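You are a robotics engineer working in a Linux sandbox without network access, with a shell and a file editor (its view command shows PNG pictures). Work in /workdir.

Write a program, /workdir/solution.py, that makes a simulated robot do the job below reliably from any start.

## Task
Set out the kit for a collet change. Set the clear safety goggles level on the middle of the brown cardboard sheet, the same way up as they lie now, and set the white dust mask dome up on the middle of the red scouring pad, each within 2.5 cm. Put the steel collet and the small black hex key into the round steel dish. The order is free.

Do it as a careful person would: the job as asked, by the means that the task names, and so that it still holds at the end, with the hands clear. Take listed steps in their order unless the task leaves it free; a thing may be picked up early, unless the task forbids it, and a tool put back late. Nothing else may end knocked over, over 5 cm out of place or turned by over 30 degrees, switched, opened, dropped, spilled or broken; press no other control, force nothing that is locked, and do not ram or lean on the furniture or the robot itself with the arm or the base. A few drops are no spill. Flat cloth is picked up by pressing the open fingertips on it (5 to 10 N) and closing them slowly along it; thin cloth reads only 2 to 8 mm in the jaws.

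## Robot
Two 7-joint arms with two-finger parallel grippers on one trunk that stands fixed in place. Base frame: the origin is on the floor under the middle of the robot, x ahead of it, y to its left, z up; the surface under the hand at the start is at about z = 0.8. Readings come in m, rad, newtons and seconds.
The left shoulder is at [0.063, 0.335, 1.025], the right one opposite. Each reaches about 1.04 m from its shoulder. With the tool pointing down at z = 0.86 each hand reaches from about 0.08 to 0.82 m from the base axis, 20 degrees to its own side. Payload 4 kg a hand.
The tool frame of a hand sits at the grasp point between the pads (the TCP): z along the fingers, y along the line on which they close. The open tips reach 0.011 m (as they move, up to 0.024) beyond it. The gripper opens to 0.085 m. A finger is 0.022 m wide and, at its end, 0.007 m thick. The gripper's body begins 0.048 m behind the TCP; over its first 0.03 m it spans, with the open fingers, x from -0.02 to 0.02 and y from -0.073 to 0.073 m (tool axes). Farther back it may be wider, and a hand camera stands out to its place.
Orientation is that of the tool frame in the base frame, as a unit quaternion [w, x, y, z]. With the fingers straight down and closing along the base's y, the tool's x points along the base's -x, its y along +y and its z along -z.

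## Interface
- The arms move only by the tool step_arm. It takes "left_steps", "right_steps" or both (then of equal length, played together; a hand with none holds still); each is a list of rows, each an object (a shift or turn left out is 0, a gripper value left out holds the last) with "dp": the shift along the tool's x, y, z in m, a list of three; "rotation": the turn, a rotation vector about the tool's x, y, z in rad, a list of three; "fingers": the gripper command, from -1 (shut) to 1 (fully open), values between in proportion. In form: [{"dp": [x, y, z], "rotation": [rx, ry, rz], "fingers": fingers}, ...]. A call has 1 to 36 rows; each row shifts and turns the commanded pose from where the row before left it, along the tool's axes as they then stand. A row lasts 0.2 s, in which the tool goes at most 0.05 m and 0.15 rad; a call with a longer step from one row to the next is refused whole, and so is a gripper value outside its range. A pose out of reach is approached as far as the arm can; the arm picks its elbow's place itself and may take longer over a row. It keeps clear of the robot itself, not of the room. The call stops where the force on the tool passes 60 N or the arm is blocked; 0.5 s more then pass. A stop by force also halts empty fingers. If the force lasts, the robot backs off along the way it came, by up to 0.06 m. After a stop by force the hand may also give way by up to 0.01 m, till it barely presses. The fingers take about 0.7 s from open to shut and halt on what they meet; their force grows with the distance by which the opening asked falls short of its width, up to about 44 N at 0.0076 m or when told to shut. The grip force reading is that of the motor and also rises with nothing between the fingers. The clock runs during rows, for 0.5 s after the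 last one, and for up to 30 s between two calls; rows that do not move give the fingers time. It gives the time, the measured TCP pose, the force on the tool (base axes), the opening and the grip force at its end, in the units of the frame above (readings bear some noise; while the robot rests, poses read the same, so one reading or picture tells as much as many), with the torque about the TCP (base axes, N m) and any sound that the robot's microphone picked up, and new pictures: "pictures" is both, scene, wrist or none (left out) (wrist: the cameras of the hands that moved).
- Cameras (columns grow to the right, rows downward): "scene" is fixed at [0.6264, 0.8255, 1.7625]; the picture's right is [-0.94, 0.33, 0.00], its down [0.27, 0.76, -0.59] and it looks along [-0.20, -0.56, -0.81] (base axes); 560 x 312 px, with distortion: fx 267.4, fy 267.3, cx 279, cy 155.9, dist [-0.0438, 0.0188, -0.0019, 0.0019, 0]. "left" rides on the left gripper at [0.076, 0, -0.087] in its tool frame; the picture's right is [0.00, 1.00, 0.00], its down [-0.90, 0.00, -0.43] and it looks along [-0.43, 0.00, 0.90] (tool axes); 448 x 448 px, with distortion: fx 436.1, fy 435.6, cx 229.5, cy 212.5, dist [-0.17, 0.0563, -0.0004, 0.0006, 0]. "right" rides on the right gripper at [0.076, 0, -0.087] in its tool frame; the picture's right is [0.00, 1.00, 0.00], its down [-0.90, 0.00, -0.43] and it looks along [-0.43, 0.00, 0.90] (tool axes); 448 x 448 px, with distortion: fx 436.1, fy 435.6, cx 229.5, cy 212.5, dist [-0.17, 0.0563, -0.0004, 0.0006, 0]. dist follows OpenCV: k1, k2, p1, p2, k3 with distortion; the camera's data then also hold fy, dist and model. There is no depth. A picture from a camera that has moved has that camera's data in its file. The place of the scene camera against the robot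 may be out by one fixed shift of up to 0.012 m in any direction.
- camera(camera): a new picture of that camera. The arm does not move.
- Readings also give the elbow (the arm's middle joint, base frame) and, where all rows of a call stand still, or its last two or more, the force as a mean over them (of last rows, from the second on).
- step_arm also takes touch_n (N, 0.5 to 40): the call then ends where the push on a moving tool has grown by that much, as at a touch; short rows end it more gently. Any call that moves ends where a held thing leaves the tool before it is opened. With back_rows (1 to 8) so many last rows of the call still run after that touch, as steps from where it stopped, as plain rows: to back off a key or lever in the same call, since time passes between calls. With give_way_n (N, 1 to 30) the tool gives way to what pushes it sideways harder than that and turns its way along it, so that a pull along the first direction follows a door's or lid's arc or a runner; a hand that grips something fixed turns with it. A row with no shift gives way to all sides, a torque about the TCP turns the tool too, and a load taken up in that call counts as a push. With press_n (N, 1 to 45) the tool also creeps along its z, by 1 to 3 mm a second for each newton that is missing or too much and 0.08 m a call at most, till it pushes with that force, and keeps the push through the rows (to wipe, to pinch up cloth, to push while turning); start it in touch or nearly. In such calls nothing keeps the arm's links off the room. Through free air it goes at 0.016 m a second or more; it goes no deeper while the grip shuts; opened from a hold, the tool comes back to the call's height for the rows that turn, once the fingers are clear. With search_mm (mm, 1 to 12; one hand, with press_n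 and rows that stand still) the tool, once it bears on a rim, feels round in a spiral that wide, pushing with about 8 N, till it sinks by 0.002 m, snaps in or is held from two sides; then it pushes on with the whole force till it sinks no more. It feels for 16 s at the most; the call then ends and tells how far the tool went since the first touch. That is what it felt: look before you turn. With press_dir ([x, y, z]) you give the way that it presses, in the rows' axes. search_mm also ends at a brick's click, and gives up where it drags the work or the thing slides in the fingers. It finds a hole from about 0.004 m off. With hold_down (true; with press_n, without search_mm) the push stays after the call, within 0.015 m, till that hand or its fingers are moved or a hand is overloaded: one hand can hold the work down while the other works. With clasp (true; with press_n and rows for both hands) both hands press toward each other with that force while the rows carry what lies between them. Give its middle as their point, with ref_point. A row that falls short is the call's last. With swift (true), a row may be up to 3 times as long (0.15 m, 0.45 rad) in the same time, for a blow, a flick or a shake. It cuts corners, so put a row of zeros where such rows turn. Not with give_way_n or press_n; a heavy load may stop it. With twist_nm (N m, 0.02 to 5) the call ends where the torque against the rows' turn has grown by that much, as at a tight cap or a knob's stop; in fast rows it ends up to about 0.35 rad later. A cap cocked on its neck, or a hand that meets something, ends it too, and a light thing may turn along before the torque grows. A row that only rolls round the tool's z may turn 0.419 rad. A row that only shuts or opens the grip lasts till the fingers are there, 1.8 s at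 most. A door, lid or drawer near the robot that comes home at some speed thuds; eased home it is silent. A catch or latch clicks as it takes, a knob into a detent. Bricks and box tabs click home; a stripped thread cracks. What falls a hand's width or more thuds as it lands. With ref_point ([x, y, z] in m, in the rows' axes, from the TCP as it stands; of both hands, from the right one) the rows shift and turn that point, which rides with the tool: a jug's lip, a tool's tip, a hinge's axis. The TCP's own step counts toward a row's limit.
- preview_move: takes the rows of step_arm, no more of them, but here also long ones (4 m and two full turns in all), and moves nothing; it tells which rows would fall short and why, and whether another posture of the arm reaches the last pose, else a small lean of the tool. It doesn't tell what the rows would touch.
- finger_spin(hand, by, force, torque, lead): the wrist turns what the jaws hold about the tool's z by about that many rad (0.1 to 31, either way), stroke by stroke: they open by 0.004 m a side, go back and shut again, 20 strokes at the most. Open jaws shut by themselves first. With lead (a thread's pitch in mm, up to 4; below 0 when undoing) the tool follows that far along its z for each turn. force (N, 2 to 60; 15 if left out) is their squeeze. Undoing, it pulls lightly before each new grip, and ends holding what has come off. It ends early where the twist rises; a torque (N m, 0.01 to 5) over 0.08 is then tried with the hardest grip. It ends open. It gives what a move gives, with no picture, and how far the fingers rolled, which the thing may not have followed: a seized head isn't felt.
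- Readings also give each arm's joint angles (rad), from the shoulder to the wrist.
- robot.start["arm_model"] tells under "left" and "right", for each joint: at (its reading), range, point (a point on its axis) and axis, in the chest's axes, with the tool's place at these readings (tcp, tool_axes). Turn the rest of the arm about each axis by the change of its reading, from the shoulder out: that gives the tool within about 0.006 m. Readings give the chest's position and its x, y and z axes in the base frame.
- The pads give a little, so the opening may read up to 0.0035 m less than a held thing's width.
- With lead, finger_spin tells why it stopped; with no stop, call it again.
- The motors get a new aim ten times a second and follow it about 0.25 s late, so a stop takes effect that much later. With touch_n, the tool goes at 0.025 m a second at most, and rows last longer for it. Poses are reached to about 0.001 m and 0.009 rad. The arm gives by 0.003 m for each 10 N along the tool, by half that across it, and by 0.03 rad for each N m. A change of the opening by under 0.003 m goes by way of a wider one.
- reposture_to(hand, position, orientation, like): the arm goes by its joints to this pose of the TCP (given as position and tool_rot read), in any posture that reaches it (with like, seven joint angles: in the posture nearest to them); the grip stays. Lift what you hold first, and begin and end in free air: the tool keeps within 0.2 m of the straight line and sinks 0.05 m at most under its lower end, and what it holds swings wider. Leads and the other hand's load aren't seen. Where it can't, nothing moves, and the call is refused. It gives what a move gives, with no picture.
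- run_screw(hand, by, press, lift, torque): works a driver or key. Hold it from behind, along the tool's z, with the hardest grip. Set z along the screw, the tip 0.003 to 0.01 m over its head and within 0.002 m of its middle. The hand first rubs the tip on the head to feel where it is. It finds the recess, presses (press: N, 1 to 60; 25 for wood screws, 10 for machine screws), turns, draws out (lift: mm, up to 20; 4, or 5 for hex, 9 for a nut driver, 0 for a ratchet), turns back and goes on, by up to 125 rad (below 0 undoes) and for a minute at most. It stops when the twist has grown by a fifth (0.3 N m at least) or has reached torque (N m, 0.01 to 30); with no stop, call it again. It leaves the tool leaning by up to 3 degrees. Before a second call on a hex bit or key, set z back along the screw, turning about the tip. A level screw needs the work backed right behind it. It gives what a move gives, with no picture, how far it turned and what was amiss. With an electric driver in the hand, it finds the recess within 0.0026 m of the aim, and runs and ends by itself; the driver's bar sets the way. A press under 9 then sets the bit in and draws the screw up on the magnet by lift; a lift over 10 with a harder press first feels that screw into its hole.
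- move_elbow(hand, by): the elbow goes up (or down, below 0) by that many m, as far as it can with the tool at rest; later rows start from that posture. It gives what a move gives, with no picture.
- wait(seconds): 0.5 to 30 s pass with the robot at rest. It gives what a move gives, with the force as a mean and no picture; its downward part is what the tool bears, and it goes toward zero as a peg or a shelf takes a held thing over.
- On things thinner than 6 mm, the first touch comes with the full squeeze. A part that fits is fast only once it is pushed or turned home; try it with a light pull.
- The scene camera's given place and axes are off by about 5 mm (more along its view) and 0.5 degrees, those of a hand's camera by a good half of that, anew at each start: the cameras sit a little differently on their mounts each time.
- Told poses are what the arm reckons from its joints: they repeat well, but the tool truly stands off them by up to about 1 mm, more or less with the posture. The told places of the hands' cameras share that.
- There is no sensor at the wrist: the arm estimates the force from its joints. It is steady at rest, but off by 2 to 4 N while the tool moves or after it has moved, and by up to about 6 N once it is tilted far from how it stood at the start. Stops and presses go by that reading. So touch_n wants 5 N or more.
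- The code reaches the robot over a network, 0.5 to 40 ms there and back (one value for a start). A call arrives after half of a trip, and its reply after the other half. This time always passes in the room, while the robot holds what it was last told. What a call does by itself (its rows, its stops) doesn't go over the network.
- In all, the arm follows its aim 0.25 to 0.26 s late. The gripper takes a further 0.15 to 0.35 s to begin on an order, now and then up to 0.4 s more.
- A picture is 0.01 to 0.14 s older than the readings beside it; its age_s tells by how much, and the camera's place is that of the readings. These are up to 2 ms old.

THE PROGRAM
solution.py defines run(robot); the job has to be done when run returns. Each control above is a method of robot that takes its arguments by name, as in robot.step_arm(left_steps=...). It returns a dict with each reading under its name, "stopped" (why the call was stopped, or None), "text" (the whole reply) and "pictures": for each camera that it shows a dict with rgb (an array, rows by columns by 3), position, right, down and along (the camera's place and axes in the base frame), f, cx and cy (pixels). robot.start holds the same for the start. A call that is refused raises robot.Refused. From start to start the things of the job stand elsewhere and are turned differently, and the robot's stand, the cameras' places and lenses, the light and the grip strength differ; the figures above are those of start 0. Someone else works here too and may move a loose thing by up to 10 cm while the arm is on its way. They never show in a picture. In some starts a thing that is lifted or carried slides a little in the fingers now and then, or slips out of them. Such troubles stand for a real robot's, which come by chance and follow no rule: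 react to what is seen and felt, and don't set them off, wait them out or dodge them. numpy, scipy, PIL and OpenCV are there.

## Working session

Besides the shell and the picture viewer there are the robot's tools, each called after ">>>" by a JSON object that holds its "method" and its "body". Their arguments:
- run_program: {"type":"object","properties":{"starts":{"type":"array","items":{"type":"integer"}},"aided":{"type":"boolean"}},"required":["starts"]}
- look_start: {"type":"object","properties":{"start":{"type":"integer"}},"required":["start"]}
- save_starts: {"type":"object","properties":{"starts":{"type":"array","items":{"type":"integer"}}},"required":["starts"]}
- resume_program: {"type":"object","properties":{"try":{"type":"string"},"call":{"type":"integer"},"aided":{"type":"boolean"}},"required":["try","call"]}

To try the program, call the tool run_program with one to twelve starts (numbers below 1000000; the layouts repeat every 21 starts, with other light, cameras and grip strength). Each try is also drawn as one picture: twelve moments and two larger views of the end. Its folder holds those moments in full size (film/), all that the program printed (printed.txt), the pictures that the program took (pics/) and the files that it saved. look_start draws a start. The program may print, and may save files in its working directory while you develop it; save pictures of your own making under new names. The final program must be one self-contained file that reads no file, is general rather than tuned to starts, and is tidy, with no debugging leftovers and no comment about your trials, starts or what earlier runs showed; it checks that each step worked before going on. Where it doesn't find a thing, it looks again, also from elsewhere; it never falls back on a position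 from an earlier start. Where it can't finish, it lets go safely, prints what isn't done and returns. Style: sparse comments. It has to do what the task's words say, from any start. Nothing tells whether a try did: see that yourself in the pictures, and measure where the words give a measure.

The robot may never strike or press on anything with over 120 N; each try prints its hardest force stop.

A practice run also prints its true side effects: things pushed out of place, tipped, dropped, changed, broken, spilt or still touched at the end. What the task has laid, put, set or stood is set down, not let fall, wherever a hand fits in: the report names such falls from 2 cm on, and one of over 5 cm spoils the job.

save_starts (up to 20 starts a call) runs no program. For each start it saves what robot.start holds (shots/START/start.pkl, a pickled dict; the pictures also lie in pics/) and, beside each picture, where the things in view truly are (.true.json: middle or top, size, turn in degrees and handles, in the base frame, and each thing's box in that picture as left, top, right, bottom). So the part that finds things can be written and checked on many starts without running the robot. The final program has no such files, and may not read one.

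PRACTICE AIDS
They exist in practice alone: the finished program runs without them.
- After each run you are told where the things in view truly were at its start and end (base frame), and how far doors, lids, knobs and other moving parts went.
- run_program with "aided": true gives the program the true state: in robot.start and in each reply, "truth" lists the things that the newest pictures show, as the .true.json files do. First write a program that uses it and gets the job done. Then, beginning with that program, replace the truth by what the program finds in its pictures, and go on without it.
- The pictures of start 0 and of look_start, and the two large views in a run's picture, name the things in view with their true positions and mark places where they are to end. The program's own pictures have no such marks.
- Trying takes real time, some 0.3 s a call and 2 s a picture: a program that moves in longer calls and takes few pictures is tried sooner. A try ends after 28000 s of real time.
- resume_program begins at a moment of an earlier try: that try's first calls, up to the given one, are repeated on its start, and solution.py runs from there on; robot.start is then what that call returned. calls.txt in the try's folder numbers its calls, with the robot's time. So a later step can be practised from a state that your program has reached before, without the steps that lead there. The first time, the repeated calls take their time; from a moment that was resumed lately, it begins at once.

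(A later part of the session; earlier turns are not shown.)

```bash
cd /workdir/dev; cat p3_job.py; cat harness.py; cat show.py mont.py geo.py t2.py
```

```text
# ---------------------------------------------------------------- grasps and places

TARGETS = {"mask": "pad", "key": "dish", "collet": "dish", "goggles": "sheet"}

# Openings: to approach, to grip, least and most that mean a hold, to let go.
JAWS = {"mask": (0.05, 0.024, 0.025, 0.036, 0.05),
        "key": (0.022, 0.0, 0.0015, 0.007, 0.013),
        "collet": (0.052, 0.0, 0.024, 0.036, 0.039),
        "goggles": (0.075, 0.0, 0.036, 0.053, 0.07)}


def grasps(name, thing):
    if name == "mask":
        return [Pose(thing.at + 0.0805 * UP, yaw) for yaw in range(0, 360, 15)] + [
            Pose(thing.at + 0.0605 * UP, yaw, lean).slid(0.0235 * UP) for yaw, lean in product(range(0, 360, 15), [15])]
    if name == "goggles":
        return [Pose(thing.world((-0.057, 0, 0.06)), thing.yaw + side) for side in (90, -90)]
    if name == "key":
        return [Pose(thing.world((0.055, 0, 0)), thing.yaw + side, lean).slid(0.0225 * UP)
                for side, lean in product((0, 180), (0, 12, -12))]
    return [Pose(thing.at + 0.034 * UP, yaw, lean).slid(0.013 * UP)
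            for yaw, lean in product(range(0, 360, 15), (0, 10, 20, 28))]


def key_rests(dish, roll):
    """The key is longer than the dish is wide: its bend goes on the floor, its long arm on the rim."""
    rests = []
    for yaw, twist in product(range(0, 360, 10), (0, -12, 12, -24, 24) if roll != 90 else (-30, -15, 15, 30)):
        sideways, drop = KEY_SHORT * heading(roll + twist)[:2]
        height = DISH_FLOOR[1] + 0.0025 + max(drop, 0)
        bend = Pose(dish.at, yaw).world((-0.032, sideways / 2, height))
        rests.append(Pose(bend, yaw, np.degrees(np.arctan2(DISH_RIM[1] + 0.005 - height, 0.08)), roll + twist))
    return rests


def spots_in(dish):
    spots = lattice(*[np.arange(-0.021, 0.022, 0.003)] * 2, [DISH_FLOOR[1]])
    return dish.at + spots[np.hypot(spots[:, 0], spots[:, 1]) < 0.022]


# ---------------------------------------------------------------- the job

LEAST_SCORE = {"console": 0.15, "dish": 0.6, "mask": 0.5, "collet": 0.66, "key": 0.55, "goggles": 0.6,
               "pad": 0.5, "sheet": 0.5, "brush": 0.4}
VIEW_DISTANCE = {"mask": 0.24, "key": 0.23, "collet": 0.22, "goggles": 0.3, "dish": 0.27, "pad": 0.32, "sheet": 0.43}


class Job:
    def __init__(self, robot):
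        self.robot = robot
        self.left, self.right = Hand(robot, "left"), Hand(robot, "right")
        self.things = {}
        self.surveys = 0

    def others(self, *names):
        return {name: pose for name, pose in self.things.items() if name not in names}

    def bench(self, area=(-np.inf, np.inf)):
        button = self.things["console"].at[:2]
        return np.maximum(area[0], button + [-0.31, -0.32]), np.minimum(area[1], button + [-0.015, 1.15])

    def level(self, place):
        for name in ("pad", "sheet"):
            if name in self.things and distance_to(name, self.things[name], above(place, 0)) < 0:
                return SLABS[name][2]
        return DISH_FLOOR[1] if self.in_dish(place) else 0.0

    def in_dish(self, place):
        return "dish" in self.things and apart(place, self.things["dish"].at) < 0.034

    def travel(self, hand, goal, ignore=()):
        """Go straight to the goal, rising over whatever is in the way."""
        self.make_way(hand, goal)
        step = 0.02 if len(hand.load) else 0.035
        path = [hand.pose] + hand.pose.steps_to(goal, step, 8)
        lifts = np.r_[np.arange(0, 0.08, 0.005), np.arange(0.08, 0.26, 0.02)]
        things, body = self.others(*ignore), hand.body()
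        rooms = np.array([room(things, pose.world(body) + lifts[:, None, None] * UP) for pose in path])
        enough = np.clip(min(rooms[0, 0], rooms[-1, 0]) - 0.05, 0.3, 0.9)
        needs = [lifts[min(np.flatnonzero(row < enough).max(initial=-1) + 1, len(lifts) - 1)] for row in rooms]
        index = np.arange(len(path))
        rises = (needs - step * np.maximum(np.abs(index[:, None] - index) - 1, 0)).max(1)
        hand.move(*(pose.moved(rise * UP) for pose, rise in zip(path, rises)), goal, step=1.4 * step)

    def make_way(self, hand, goal):
        other = self.left if hand is self.right else self.right
        if other.sign * (other.pose.at[1] - goal.at[1]) < 0.33:
            y = other.sign * max(0.35, other.sign * goal.at[1] + 0.38)
            self.travel(other, self.overhead(other, (0.42, y, 1.1)))

    def overhead(self, hand, place, lean=0, swing=0):
        pose = Pose(place, 0, lean)
        return pose.with_yaw(hand.sign * (max(0, -5 - hand.winding(pose)) + swing))

    def detect(self, name, views, area):
        """Look for a thing in the views, and note where it is if it is there."""
        if name in SLABS:
            guest = self.things.get({"pad": "mask", "sheet": "goggles"}.get(name))
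            covered = guest and (guest.at, 0.075 if name == "pad" else 0.11)
            score, pose = find_slab(views, area, name, covered)
            score *= 2.5 if name == "pad" and guest and apart(guest.at, pose.at) < 0.08 else 1
        elif name in ("console", "dish"):
            score, pose = (find_console if name == "console" else find_dish)(views, area)
        else:
            finder = {"mask": find_mask, "key": find_key, "collet": find_collet, "goggles": find_goggles}[name]
            score, pose = finder(views, area)
            if pose and self.level(middle(name, pose)):
                score, pose = finder(views, around(middle(name, pose), 0.04), self.level(middle(name, pose)))
        if score < LEAST_SCORE[name]:
            return False
        self.things[name] = pose
        return True

    def locate_console(self):
        for x, y in ((0.42, -0.33), (0.38, -0.22), (0.38, -0.45), (0.52, -0.33)):
            goal = self.overhead(self.right, (x, y, 1.12))
            self.make_way(self.right, goal)
            self.right.move(goal)
            if self.detect("console", [self.right.look()], (np.array([0.4, -0.7]), np.array([0.9, 0.0]))):
                return
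        raise Setback("the console isn't in sight")

    def survey(self):
        """Look over the whole bench, each time from other places."""
        ahead, aside, height, swing = ((-0.25, 0, 0.32, 0), (-0.2, 0.07, 0.27, 15), (-0.19, -0.04, 0.3, 70))[self.surveys % 3]
        self.surveys += 1
        views = []
        for hand, y in ((self.right, -0.15), (self.left, 0.42), (self.left, 0.66), (self.left, 0.88),
                        (self.right, 0.02), (self.right, 0.2)):
            place = self.things["console"].at + [ahead, y + aside, height]
            self.travel(hand, self.overhead(hand, place, -5, swing))
            views.append(hand.look())
        for name in ("dish", "mask", "goggles", "pad", "sheet", "brush", "collet", "key"):
            if not self.detect(name, views, self.bench()):
                self.things.pop(name, None)

    def choose(self, hand, options, failure):
        """The cheapest of the (cost, poses) options that the arm can follow."""
        for cost, poses in sorted(options, key=lambda option: option[0])[:12]:
            if cost < 1 and hand.reaches(*poses):
                return poses
        raise Setback(failure)

    def look_at(self, hand, place, distance, yaw=None, slant=19):
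        options = []
        for turn, lean, farther in product(range(0, 360, 15), (0, 8, 16), (0, 0.05, 0.1)):
            sight = Pose((0, 0, 0), (yaw or 0) + turn, lean)
            eye = place + (distance + farther) * sight.world((-np.sin(np.radians(slant)), 0, np.cos(np.radians(slant))))
            pose = hand.unwound(sight.moved(eye).slid(-EYE))
            cost = 1 - room(self.things, pose.world(hand.body())) + hand.strain(pose) + lean / 200 + farther
            options.append((cost + (abs(wrap(turn)) / 1000 if yaw is not None else 0), [pose]))
        self.travel(hand, self.choose(hand, options, "no free place to look from")[0])
        return hand.look()

    def inspect(self, hand, name, yaw=None):
        """Look closely at a thing, following it if it has been moved."""
        for attempt in range(4):
            place = middle(name, self.things[name])
            view = self.look_at(hand, place, VIEW_DISTANCE[name], yaw, 15 if len(hand.load) else 19)
            if self.detect(name, [view], self.bench(around(place, 0.13))):
                if apart(place, middle(name, self.things[name])) < 0.025:
                    return view
            elif not self.detect(name, [self.look_at(hand, place, 0.42, slant=24)], self.bench(around(place, 0.16))):
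                break
        del self.things[name]
        raise Setback(f"the {name} isn't where it was")

    def settings(self, hand, name, hold, thing):
        """(cost, poses) options for setting down a thing that sits in the hand as `hold`."""
        target = self.things[TARGETS[name]]
        body = np.vstack([hand_points(JAWS[name][4]), hold.world(SHAPES[name])])
        if name == "key":
            rests, shifts = key_rests(target, thing.roll), np.zeros((1, 3))
        elif name == "collet":
            rests = [Pose((0, 0, 0), thing.yaw + turn) for turn in range(0, 360, 15)]
            shifts = spots_in(target)
            if "key" in self.things:
                gaps = distance_to("key", self.things["key"], shifts[:, None] + SHAPES["collet"]).min(1)
                gaps *= distance_to("key", self.things["key"], shifts + 0.02 * UP) > 0.012
                shifts = shifts[np.argsort(np.linalg.norm(shifts - target.at, axis=1) - 5 * np.minimum(gaps, 0.004))[:14]]
            else:
                shifts = shifts[::9]
        else:
            rests = [Pose(above(target.at, SLABS[TARGETS[name]][2]), thing.yaw + turn) for turn in range(0, 360, 15)]
            shifts = np.zeros((1, 3))
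        clear = 0.052 if TARGETS[name] == "dish" else 0.016
        things = self.others(name, "pad", "sheet")
        options = []
        for rest in rests:
            pose = rest @ hold.inverse()
            swept = np.vstack([pose.world(body) + rise * UP for rise in np.linspace(0, clear, 4)])
            rooms = room(things, swept + shifts[:, None], snug=("dish", "key", "collet"))
            pose = hand.unwound(pose.moved(shifts[np.argmax(rooms)]))
            twist = abs(np.sin(np.radians(rest.roll))) / 4
            options.append((0.7 * (1 - rooms.max()) + hand.strain(pose) + twist, [pose.moved(clear * UP), pose]))
        return options

    def plan_grasp(self, hand, name):
        thing = self.things[name]
        body, things = hand_points(JAWS[name][0]), self.others(name, "pad", "sheet")
        options, setting_costs = [], {}
        for grasp in grasps(name, thing):
            grasp = hand.unwound(grasp)
            kind = (grasp.lean, round(wrap(grasp.yaw - thing.yaw)) if name in ("key", "goggles") else 0)
            if kind not in setting_costs:
                setting_costs[kind] = min(cost for cost, _ in self.settings(hand, name, grasp.inverse() @ thing, thing))
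            start = grasp.slid((0.045 if name == "goggles" else 0.03) * UP)
            swept = np.vstack([pose.world(body) for pose in (grasp, start, grasp.moved(0.03 * UP))])
            cost = 0.7 * (1 - room(things, swept)) + hand.strain(grasp) + abs(grasp.lean) / (400 if name == "collet" else 80)
            options.append((cost + 0.5 * setting_costs[kind] + 0.2 * (name == "key" and kind[1] != 0), [start, grasp]))
        return self.choose(hand, options, f"no room to grasp the {name}")

    def holds(self, hand, name):
        return JAWS[name][2] < hand.opening < JAWS[name][3]

    def pick(self, hand, name):
        self.inspect(hand, name, self.plan_grasp(hand, name)[1].yaw)
        start, grasp = self.plan_grasp(hand, name)
        hand.grip(JAWS[name][0])
        self.travel(hand, start)
        if name == "key":
            if hand.feel(grasp.moved(-0.004 * UP)) > 0.009:
                raise Setback("the fingers met something over the key")
            hand.move(hand.pose.moved(0.0006 * UP))
        elif hand.feel(grasp) > 0.004:
            raise Setback(f"the fingers met something over the {name}")
        hand.grip(JAWS[name][1])
        if not self.holds(hand, name):
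            raise Setback(f"the fingers missed the {name}")
        thing = self.things.pop(name)
        hold = hand.pose.inverse() @ thing
        hand.load = hold.world(SHAPES[name])
        self.carried = (name, hold, thing)
        hand.move(hand.pose.moved(0.018 * UP), step=0.007)
        return hold, thing

    def place(self, hand, name, hold, thing):
        target = TARGETS[name]
        if target == "dish":
            over, _ = self.choose(hand, self.settings(hand, name, hold, thing), f"no room to set down the {name}")
            self.inspect(hand, target, over.yaw)
        over, down = self.choose(hand, self.settings(hand, name, hold, thing), f"no room to set down the {name}")
        self.travel(hand, over)
        hand.look()
        if not self.holds(hand, name):
            raise Setback(f"the {name} slipped out")
        if hand.feel(down.moved((0 if name == "key" else -0.002) * UP)) > 0.015:
            raise Setback(f"the {name} met something above the {target}")
        self.release(hand)

    def release(self, hand):
        name, hold, _ = self.carried
        self.things[name], self.carried = hand.pose @ hold, None
        hand.load = np.empty((0, 3))
        hand.grip(JAWS[name][4])
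        hand.move(hand.pose.slid(0.055 * UP), step=0.012)
        hand.grip(OPEN)

    def is_done(self, hand, name):
        target = TARGETS[name]
        view = self.inspect(hand, target)
        centre = self.things[target].at
        if name == "key":
            score, pose = find_leaning_key(view, self.things["dish"])
            if score > 0.55:
                self.things["key"] = pose
            return score > 0.55
        if not self.detect(name, [view], self.bench(around(centre, 0.1))):
            return False
        place = middle(name, self.things[name])
        return self.in_dish(place) if target == "dish" else apart(place, centre) < 0.013

    def recover(self, hand):
        if self.carried:
            name, hold, thing = self.carried
            if self.holds(hand, name):
                back = hand.unwound(thing @ hold.inverse())
                self.travel(hand, back.moved(0.02 * UP))
                hand.feel(back)
            self.release(hand)
        elif hand.opening < OPEN - 0.002:
            hand.grip(hand.opening + 0.012)
            hand.move(hand.pose.slid(0.05 * UP), step=0.012)
            hand.grip(OPEN)

    def run(self):
        self.carried = None
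        self.locate_console()
        self.survey()
        for name in TARGETS:
            hand = self.left if name == "goggles" else self.right
            for attempt in range(4):
                try:
                    if name not in self.things or TARGETS[name] not in self.things:
                        self.survey()
                    if name not in self.things or TARGETS[name] not in self.things:
                        continue
                    self.inspect(hand, TARGETS[name])
                    self.place(hand, name, *self.pick(hand, name))
                    if self.is_done(hand, name):
                        print(name, "done")
                        break
                except Setback as setback:
                    print(f"{name}: {setback}")
                    self.recover(hand)
        for hand in (self.left, self.right):
            self.travel(hand, self.overhead(hand, (0.42, 0.33 * hand.sign, 1.1)))


def run(robot):
    Job(robot).run()


# ================= practice harness
import pickle as _pk, time as _tm, traceback as _tb, inspect as _in
_N={'mask':'dust mask','key':'four millimetre hex key','collet':'steel collet','goggles':'safety goggles','dish':'weighing dish','pad':'scouring pad','sheet':'cardboard sheet','brush':'nail brush','console':'green start button'}
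_LOG=[]; _T={}; _S=[]; _print=print
def _log(*a): _LOG.append(' '.join(str(x) for x in a))
def print(*a): _log('!!',*a); _print(f'[{_P.n}]',*[str(x)[:150] for x in a])
def _where(): return '>'.join(f.function for f in _in.stack(0)[::-1] if not f.function.startswith(('_','<')) and f.function not in('run','f','main','send','move'))[-48:]
class _P:
    n=0
    def __init__(s,r): s.r=r; s.start=r.start; s.Refused=r.Refused; s.last=r.start; s.note(r.start)
    def note(s,o):
        for t in o.get('truth') or []:
            old=_T.get(t['name']); _T[t['name']]=t
            if old and 'size' in t and t['name'] in _N.values() and (np.linalg.norm(np.subtract(old['centre'],t['centre']))>0.0025 or abs(old['tilt']-t['tilt'])>3):
                _log('      TRUE',t['name'],old['centre'],'->',t['centre'],'yaw',t['yaw'],'tilt',t['tilt'],t['foot_top_z'])
    def __getattr__(s,name):
        def f(**k):
            o=getattr(s.r,name)(**k); _P.n+=1
            if name=='preview_move':
                if 'short' in o['text']: _log(_P.n,'preview',o['text'][:120])
            elif name=='camera': s.pic=o['pictures'][k['camera']]; _log(_P.n,'pic#%d'%len(_S),_where())
            else:
                s.last=o; h=k.get('hand') or ('left' if 'left_steps' in k else 'right'); w,*v=o[h+'_tool_rot']
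                p=Pose.of(o[h+'_position'],Rotation.from_quat([*v,w]).as_matrix()@TOOL)
                _log(_P.n,'t%.0f'%o['clock'],h[0],_where(),len(k.get(h+'_steps',[])),p.at.round(4),p.angles.round(0),'w',o[h+'_grip_width'],o[h+'_grasp_force'],'F',o[h+'_ft_force'],'q3,7',o[h+'_joint angles'][2],o[h+'_joint angles'][6],(o['stopped'] or '')[:130],[l for l in o['text'].split('\n') if 'sound' in l or 'heard' in l] or '')
            s.note(o); return o
        return f
_look=Hand.look
def _l(s):
    v=_look(s); _S.append(dict(pic=s.robot.pic,side=s.side,pose=(s.pose.at,*s.pose.angles),opening=s.opening,load=s.load,shift=s.shift,cast=s.cast,truth=dict(_T),where=_where(),call=_P.n)); return v
Hand.look=_l
def _err(name,pose):
    t=_T.get(_N[name])
    if not t or pose is None: return ''
    c=np.array(t['centre']); p=middle(name,pose)
    if name=='key': p=pose.world((0.049,-0.0118,0))
    if name=='mask': c=c-0.0035*heading(t['yaw']+90)
    dy={'key':0,'goggles':90}.get(name)
    return 'ERR %s %s'%(((p-c)[:2]*1000).round(1),'' if dy is None else round(wrap(pose.yaw-t['yaw']-dy),1))
def _wrapf(fn,name):
    g=globals()[fn]
    def _f(*a,**k):
        r=g(*a,**k); n=name or a[2]
        _log('   ',fn,n,'%.2f'%r[0],r[1] and (r[1].at.round(3),r[1].angles.round(0)),_err(n,r[1])); return r
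    globals()[fn]=_f
for _fn in [k for k in globals() if k.startswith('find_')]: _wrapf(_fn,None if _fn=='find_slab' else _fn.split('_')[-1])
_ch=Job.choose
def _c(s,hand,options,*a):
    r=_ch(s,hand,options,*a); _log('    choose',a[0][-22:],'cost %.2f'%[o[0] for o in options if o[1] is r][0],r[-1].at.round(3),r[-1].angles.round(0)); return r
Job.choose=_c
_run=run
def run(robot):
    t=_tm.process_time(); p=_P(robot)
    try:
        if '_before' in globals(): _before(p)
        _run(p)
    except Exception: _log(_tb.format_exc()); _print(_tb.format_exc()[-900:])
    _print('cpu %.0f pics %d'%(_tm.process_time()-t,len(_S)))
    open('log.txt','w').write('\n'.join(_LOG).replace('array','')+'\n'); _pk.dump(_S,open('shots.pkl','wb'))
import sys,pickle; sys.path.insert(0,'/workdir/dev')
from mont import *
S=pickle.load(open(sys.argv[1]+'/shots.pkl','rb'))
idx=[int(a) for a in sys.argv[2:]] or range(len(S))
save('/workdir/view/a.png',mont([S[i][1]['rgb'][:,:448] for i in idx],4,[f'{i}{S[i][0]}' for i in idx]))
import pickle,sys,cv2,numpy as np
def load(s): return pickle.load(open(f'/workdir/shots/{s}/start.pkl','rb'))
def mont(ims,n,labels=None):
    ims=[i.copy() for i in ims]
    if labels:
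        for i,l in zip(ims,labels): cv2.putText(i,str(l),(5,20),0,0.7,(255,255,0),2)
    h=max(i.shape[0] for i in ims); w=max(i.shape[1] for i in ims)
    ims=[np.pad(i,((0,h-i.shape[0]),(0,w-i.shape[1]),(0,0))) for i in ims]
    while len(ims)%n: ims.append(np.zeros_like(ims[0]))
    return np.vstack([np.hstack(ims[i:i+n]) for i in range(0,len(ims),n)])
def save(p,im): cv2.imwrite(p,im[...,::-1])
if __name__=='__main__':
    for c,n in(('scene',3),('left',4),('right',4)):
        for k in(0,12):
            save(f'view/{c}_{k}.png',mont([load(s)['pictures'][c]['rgb'] for s in range(k,k+12)],n,list(range(k,k+12))))
import numpy as np, cv2, pickle, json, sys
sys.path.insert(0,'/workdir/dev')
from mont import *
class Cam:
    def __init__(s,p):
        s.rgb=p['rgb']; s.at=np.array(p['position'],float); s.A=np.array([p['right'],p['down'],p['along']],float)
        s.K=np.array([[p['f'],0,p['cx']],[0,p['fy'],p['cy']],[0,0,1]]); s.d=np.array(p['dist'],float)
    def px(s,P):
        c=(np.asarray(P,float)-s.at)@s.A.T; z=np.maximum(c[...,2],1e-4); x=c[...,0]/z; y=c[...,1]/z; r=x*x+y*y
        k1,k2,p1,p2,k3=s.d; g=1+k1*r+k2*r*r
        u=x*g+2*p1*x*y+p2*(r+2*x*x); v=y*g+p1*(r+2*y*y)+2*p2*x*y
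        return np.stack([u*s.K[0,0]+s.K[0,2],v*s.K[1,1]+s.K[1,2]],-1)
    def ray(s,uv):
        n=cv2.undistortPoints(np.array(uv,float).reshape(-1,1,2),s.K,s.d).reshape(-1,2)
        d=np.c_[n,np.ones(len(n))]@s.A; return d/np.linalg.norm(d,axis=1)[:,None]
    def on(s,uv,z,ax=2):
        d=s.ray(uv); return s.at+d*((z-s.at[ax])/d[:,ax])[:,None]
    def ortho(s,c,z,half,res,yaw=0):
        t=np.arange(-half,half+1e-9,res); X,Y=np.meshgrid(t,t,indexing='ij'); a=np.radians(yaw)
        P=np.stack([c[0]+X*np.cos(a)-Y*np.sin(a),c[1]+X*np.sin(a)+Y*np.cos(a),np.full_like(X,z)],-1); u=s.px(P).astype(np.float32)
        return cv2.remap(s.rgb,u[...,0],u[...,1],cv2.INTER_CUBIC)
def tri(obs):
    A=np.zeros((3,3)); b=np.zeros(3)
    for c,uv,*o in obs:
        d=c.ray(uv)[0]; M=np.eye(3)-np.outer(d,d); A+=M; b+=M@(c.at-(np.array(o[0]) if o else 0))
    P=np.linalg.solve(A,b); return P.round(4),[ (c.px(P+(np.array(o[0]) if o else 0))-uv).round(1) for c,uv,*o in obs]
def grid(im,half,res,step=0.01):
    im=im.copy(); n=im.shape[0]; o=im.copy()
    for k in range(-int(half/step),int(half/step)+1):
        i=int(round((k*step+half)/res)); col=(255,0,0) if k==0 else (0,255,255) if k%5==0 else (0,160,0)
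        cv2.line(o,(i,0),(i,n),col,1); cv2.line(o,(0,i),(n,i),col,1)
    return cv2.addWeighted(im,0.75,o,0.25,0)
def truth(s):
    T={}
    for c in('scene','left','right'):
        for t in json.load(open(f'/workdir/shots/{s}/pics/000_{c}.true.json'))['things']: T[t['name']]=t
    return T
from clean import *
from geo import load,truth
import time
np.set_printoptions(precision=2,suppress=True,linewidth=200)
N={'mask':'dust mask','key':'four millimetre hex key','collet':'steel collet','goggles':'safety goggles','dish':'weighing dish','pad':'scouring pad','sheet':'cardboard sheet','brush':'nail brush','console':'green start button'}
class R:
    def __init__(s,d): s.start=d
    def camera(s,camera): return s.start
    def preview_move(s,**k): return {'text':''}
for s in (0,3,16):
    j=Job(R(load(s))); T=truth(s); V=[j.left.look(),j.right.look()]
    j.detect('console',V,(np.array([0.4, -0.7]), np.array([0.9, 0.0])))
    for n in N:
        t=time.time(); ok=n=='console' or j.detect(n,V,j.bench())
        print(s,n,ok,ok and ((middle(n,j.things[n])-T[N[n]]['centre'])*1000,j.things[n].angles,T[N[n]].get('yaw')),round(time.time()-t,1))
    for n in TARGETS:
        if n in j.things and TARGETS[n] in j.things:
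            t=time.time(); g=j.plan_grasp(j.right,n)[1]; print(n,g.at,g.angles,time.time()-t)
```

>>> {"method": "run_program", "body": {"starts": [0], "aided": true}}

```text
start 0: the program ran to its end; ended at 214 s after 143 calls; force stops 0; side effects: none; picture: runs/008_start0/film.png
truly, at the start (base frame, m): safety goggles middle [0.491, 0.182, 0.837], turned -95.0 degrees; cardboard sheet middle [0.516, 0.558, 0.802], turned 169.0 degrees; dust mask middle [0.447, -0.125, 0.832], turned -88.0 degrees; scouring pad middle [0.522, 0.013, 0.805], turned -10.0 degrees; steel collet middle [0.629, -0.112, 0.821], turned 44.0 degrees; weighing dish middle [0.613, -0.377, 0.82], turned -150.0 degrees; four millimetre hex key middle [0.475, -0.228, 0.802], turned 3.0 degrees; nail brush middle [0.495, -0.444, 0.817], turned -90.0 degrees; green start button middle [0.686, -0.285, 0.85], slid to -0.0 (shut 0.0, open 0.004); black stop button middle [0.686, -0.335, 0.85], slid to -0.0 (shut 0.0, open 0.004); console emergency stop middle [0.669, -0.5, 0.935], slid to 0.0 (shut 0.0, open 0.008); blue count clear button middle [0.686, -0.385, 0.85], slid to -0.0 (shut 0.0, open 0.004); cell light switch middle [0.681, -0.456, 0.852], turned to 90.0 degrees (shut 0.0, open 90.0); main switch middle [0.681, -0.531, 0.852], turned to 90.0 degrees (shut 0.0, open 90.0)
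truly, at the end (base frame, m): safety goggles middle [0.517, 0.554, 0.842], turned -100.0 degrees; cardboard sheet middle [0.516, 0.558, 0.802], turned 169.0 degrees; dust mask middle [0.525, 0.013, 0.84], turned -87.0 degrees; scouring pad middle [0.522, 0.013, 0.804], turned -10.0 degrees; steel collet middle [0.608, -0.382, 0.825], turned 29.0 degrees; weighing dish middle [0.613, -0.377, 0.82], turned -150.0 degrees; four millimetre hex key middle [0.622, -0.383, 0.827], turned -39.0 degrees; nail brush middle [0.495, -0.444, 0.817], turned -90.0 degrees; console emergency stop middle [0.669, -0.5, 0.935], slid to 0.0 (shut 0.0, open 0.008); black stop button middle [0.686, -0.335, 0.85], slid to -0.0 (shut 0.0, open 0.004); green start button middle [0.686, -0.285, 0.85], slid to -0.0 (shut 0.0, open 0.004); blue count clear button middle [0.686, -0.385, 0.85], slid to -0.0 (shut 0.0, open 0.004); cell light switch middle [0.681, -0.456, 0.852], turned to 90.0 degrees (shut 0.0, open 90.0); main switch middle [0.681, -0.531, 0.852], turned to 90.0 degrees (shut 0.0, open 90.0)
truly, parts that move: green start button slides from 0 (shut) to 4 (open) mm: -0 at the start, -0 to -0 on the way, -0 at the end; black stop button slides from 0 (shut) to 4 (open) mm: -0 at the start, -0 to -0 on the way, -0 at the end; console emergency stop slides from 0 (shut) to 8 (open) mm: 0 at the start, 0 to 0 on the way, 0 at the end; blue count clear button slides from 0 (shut) to 4 (open) mm: -0 at the start, -0 to -0 on the way, -0 at the end; cell light switch turns from 0 (shut) to 90 (open) degrees: 90 at the start, 90 to 90 on the way, 90 at the end; main switch turns from 0 (shut) to 90 (open) degrees: 90 at the start, 90 to 90 on the way, 90 at the end; jaws drawer slides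 from 0 (shut) to 420 (open) mm: 0 at the start, 0 to 0 on the way, 0 at the end; narrow cupboard door turns from 0 (shut) to 100 (open) degrees: 0 at the start, 0 to 0 on the way, 0 at the end
[30] mask: the mask slipped out
[39] mask: the pad isn't where it was
[91] key done
[118] collet done
[141] goggles done
cpu 59 pics 38
```

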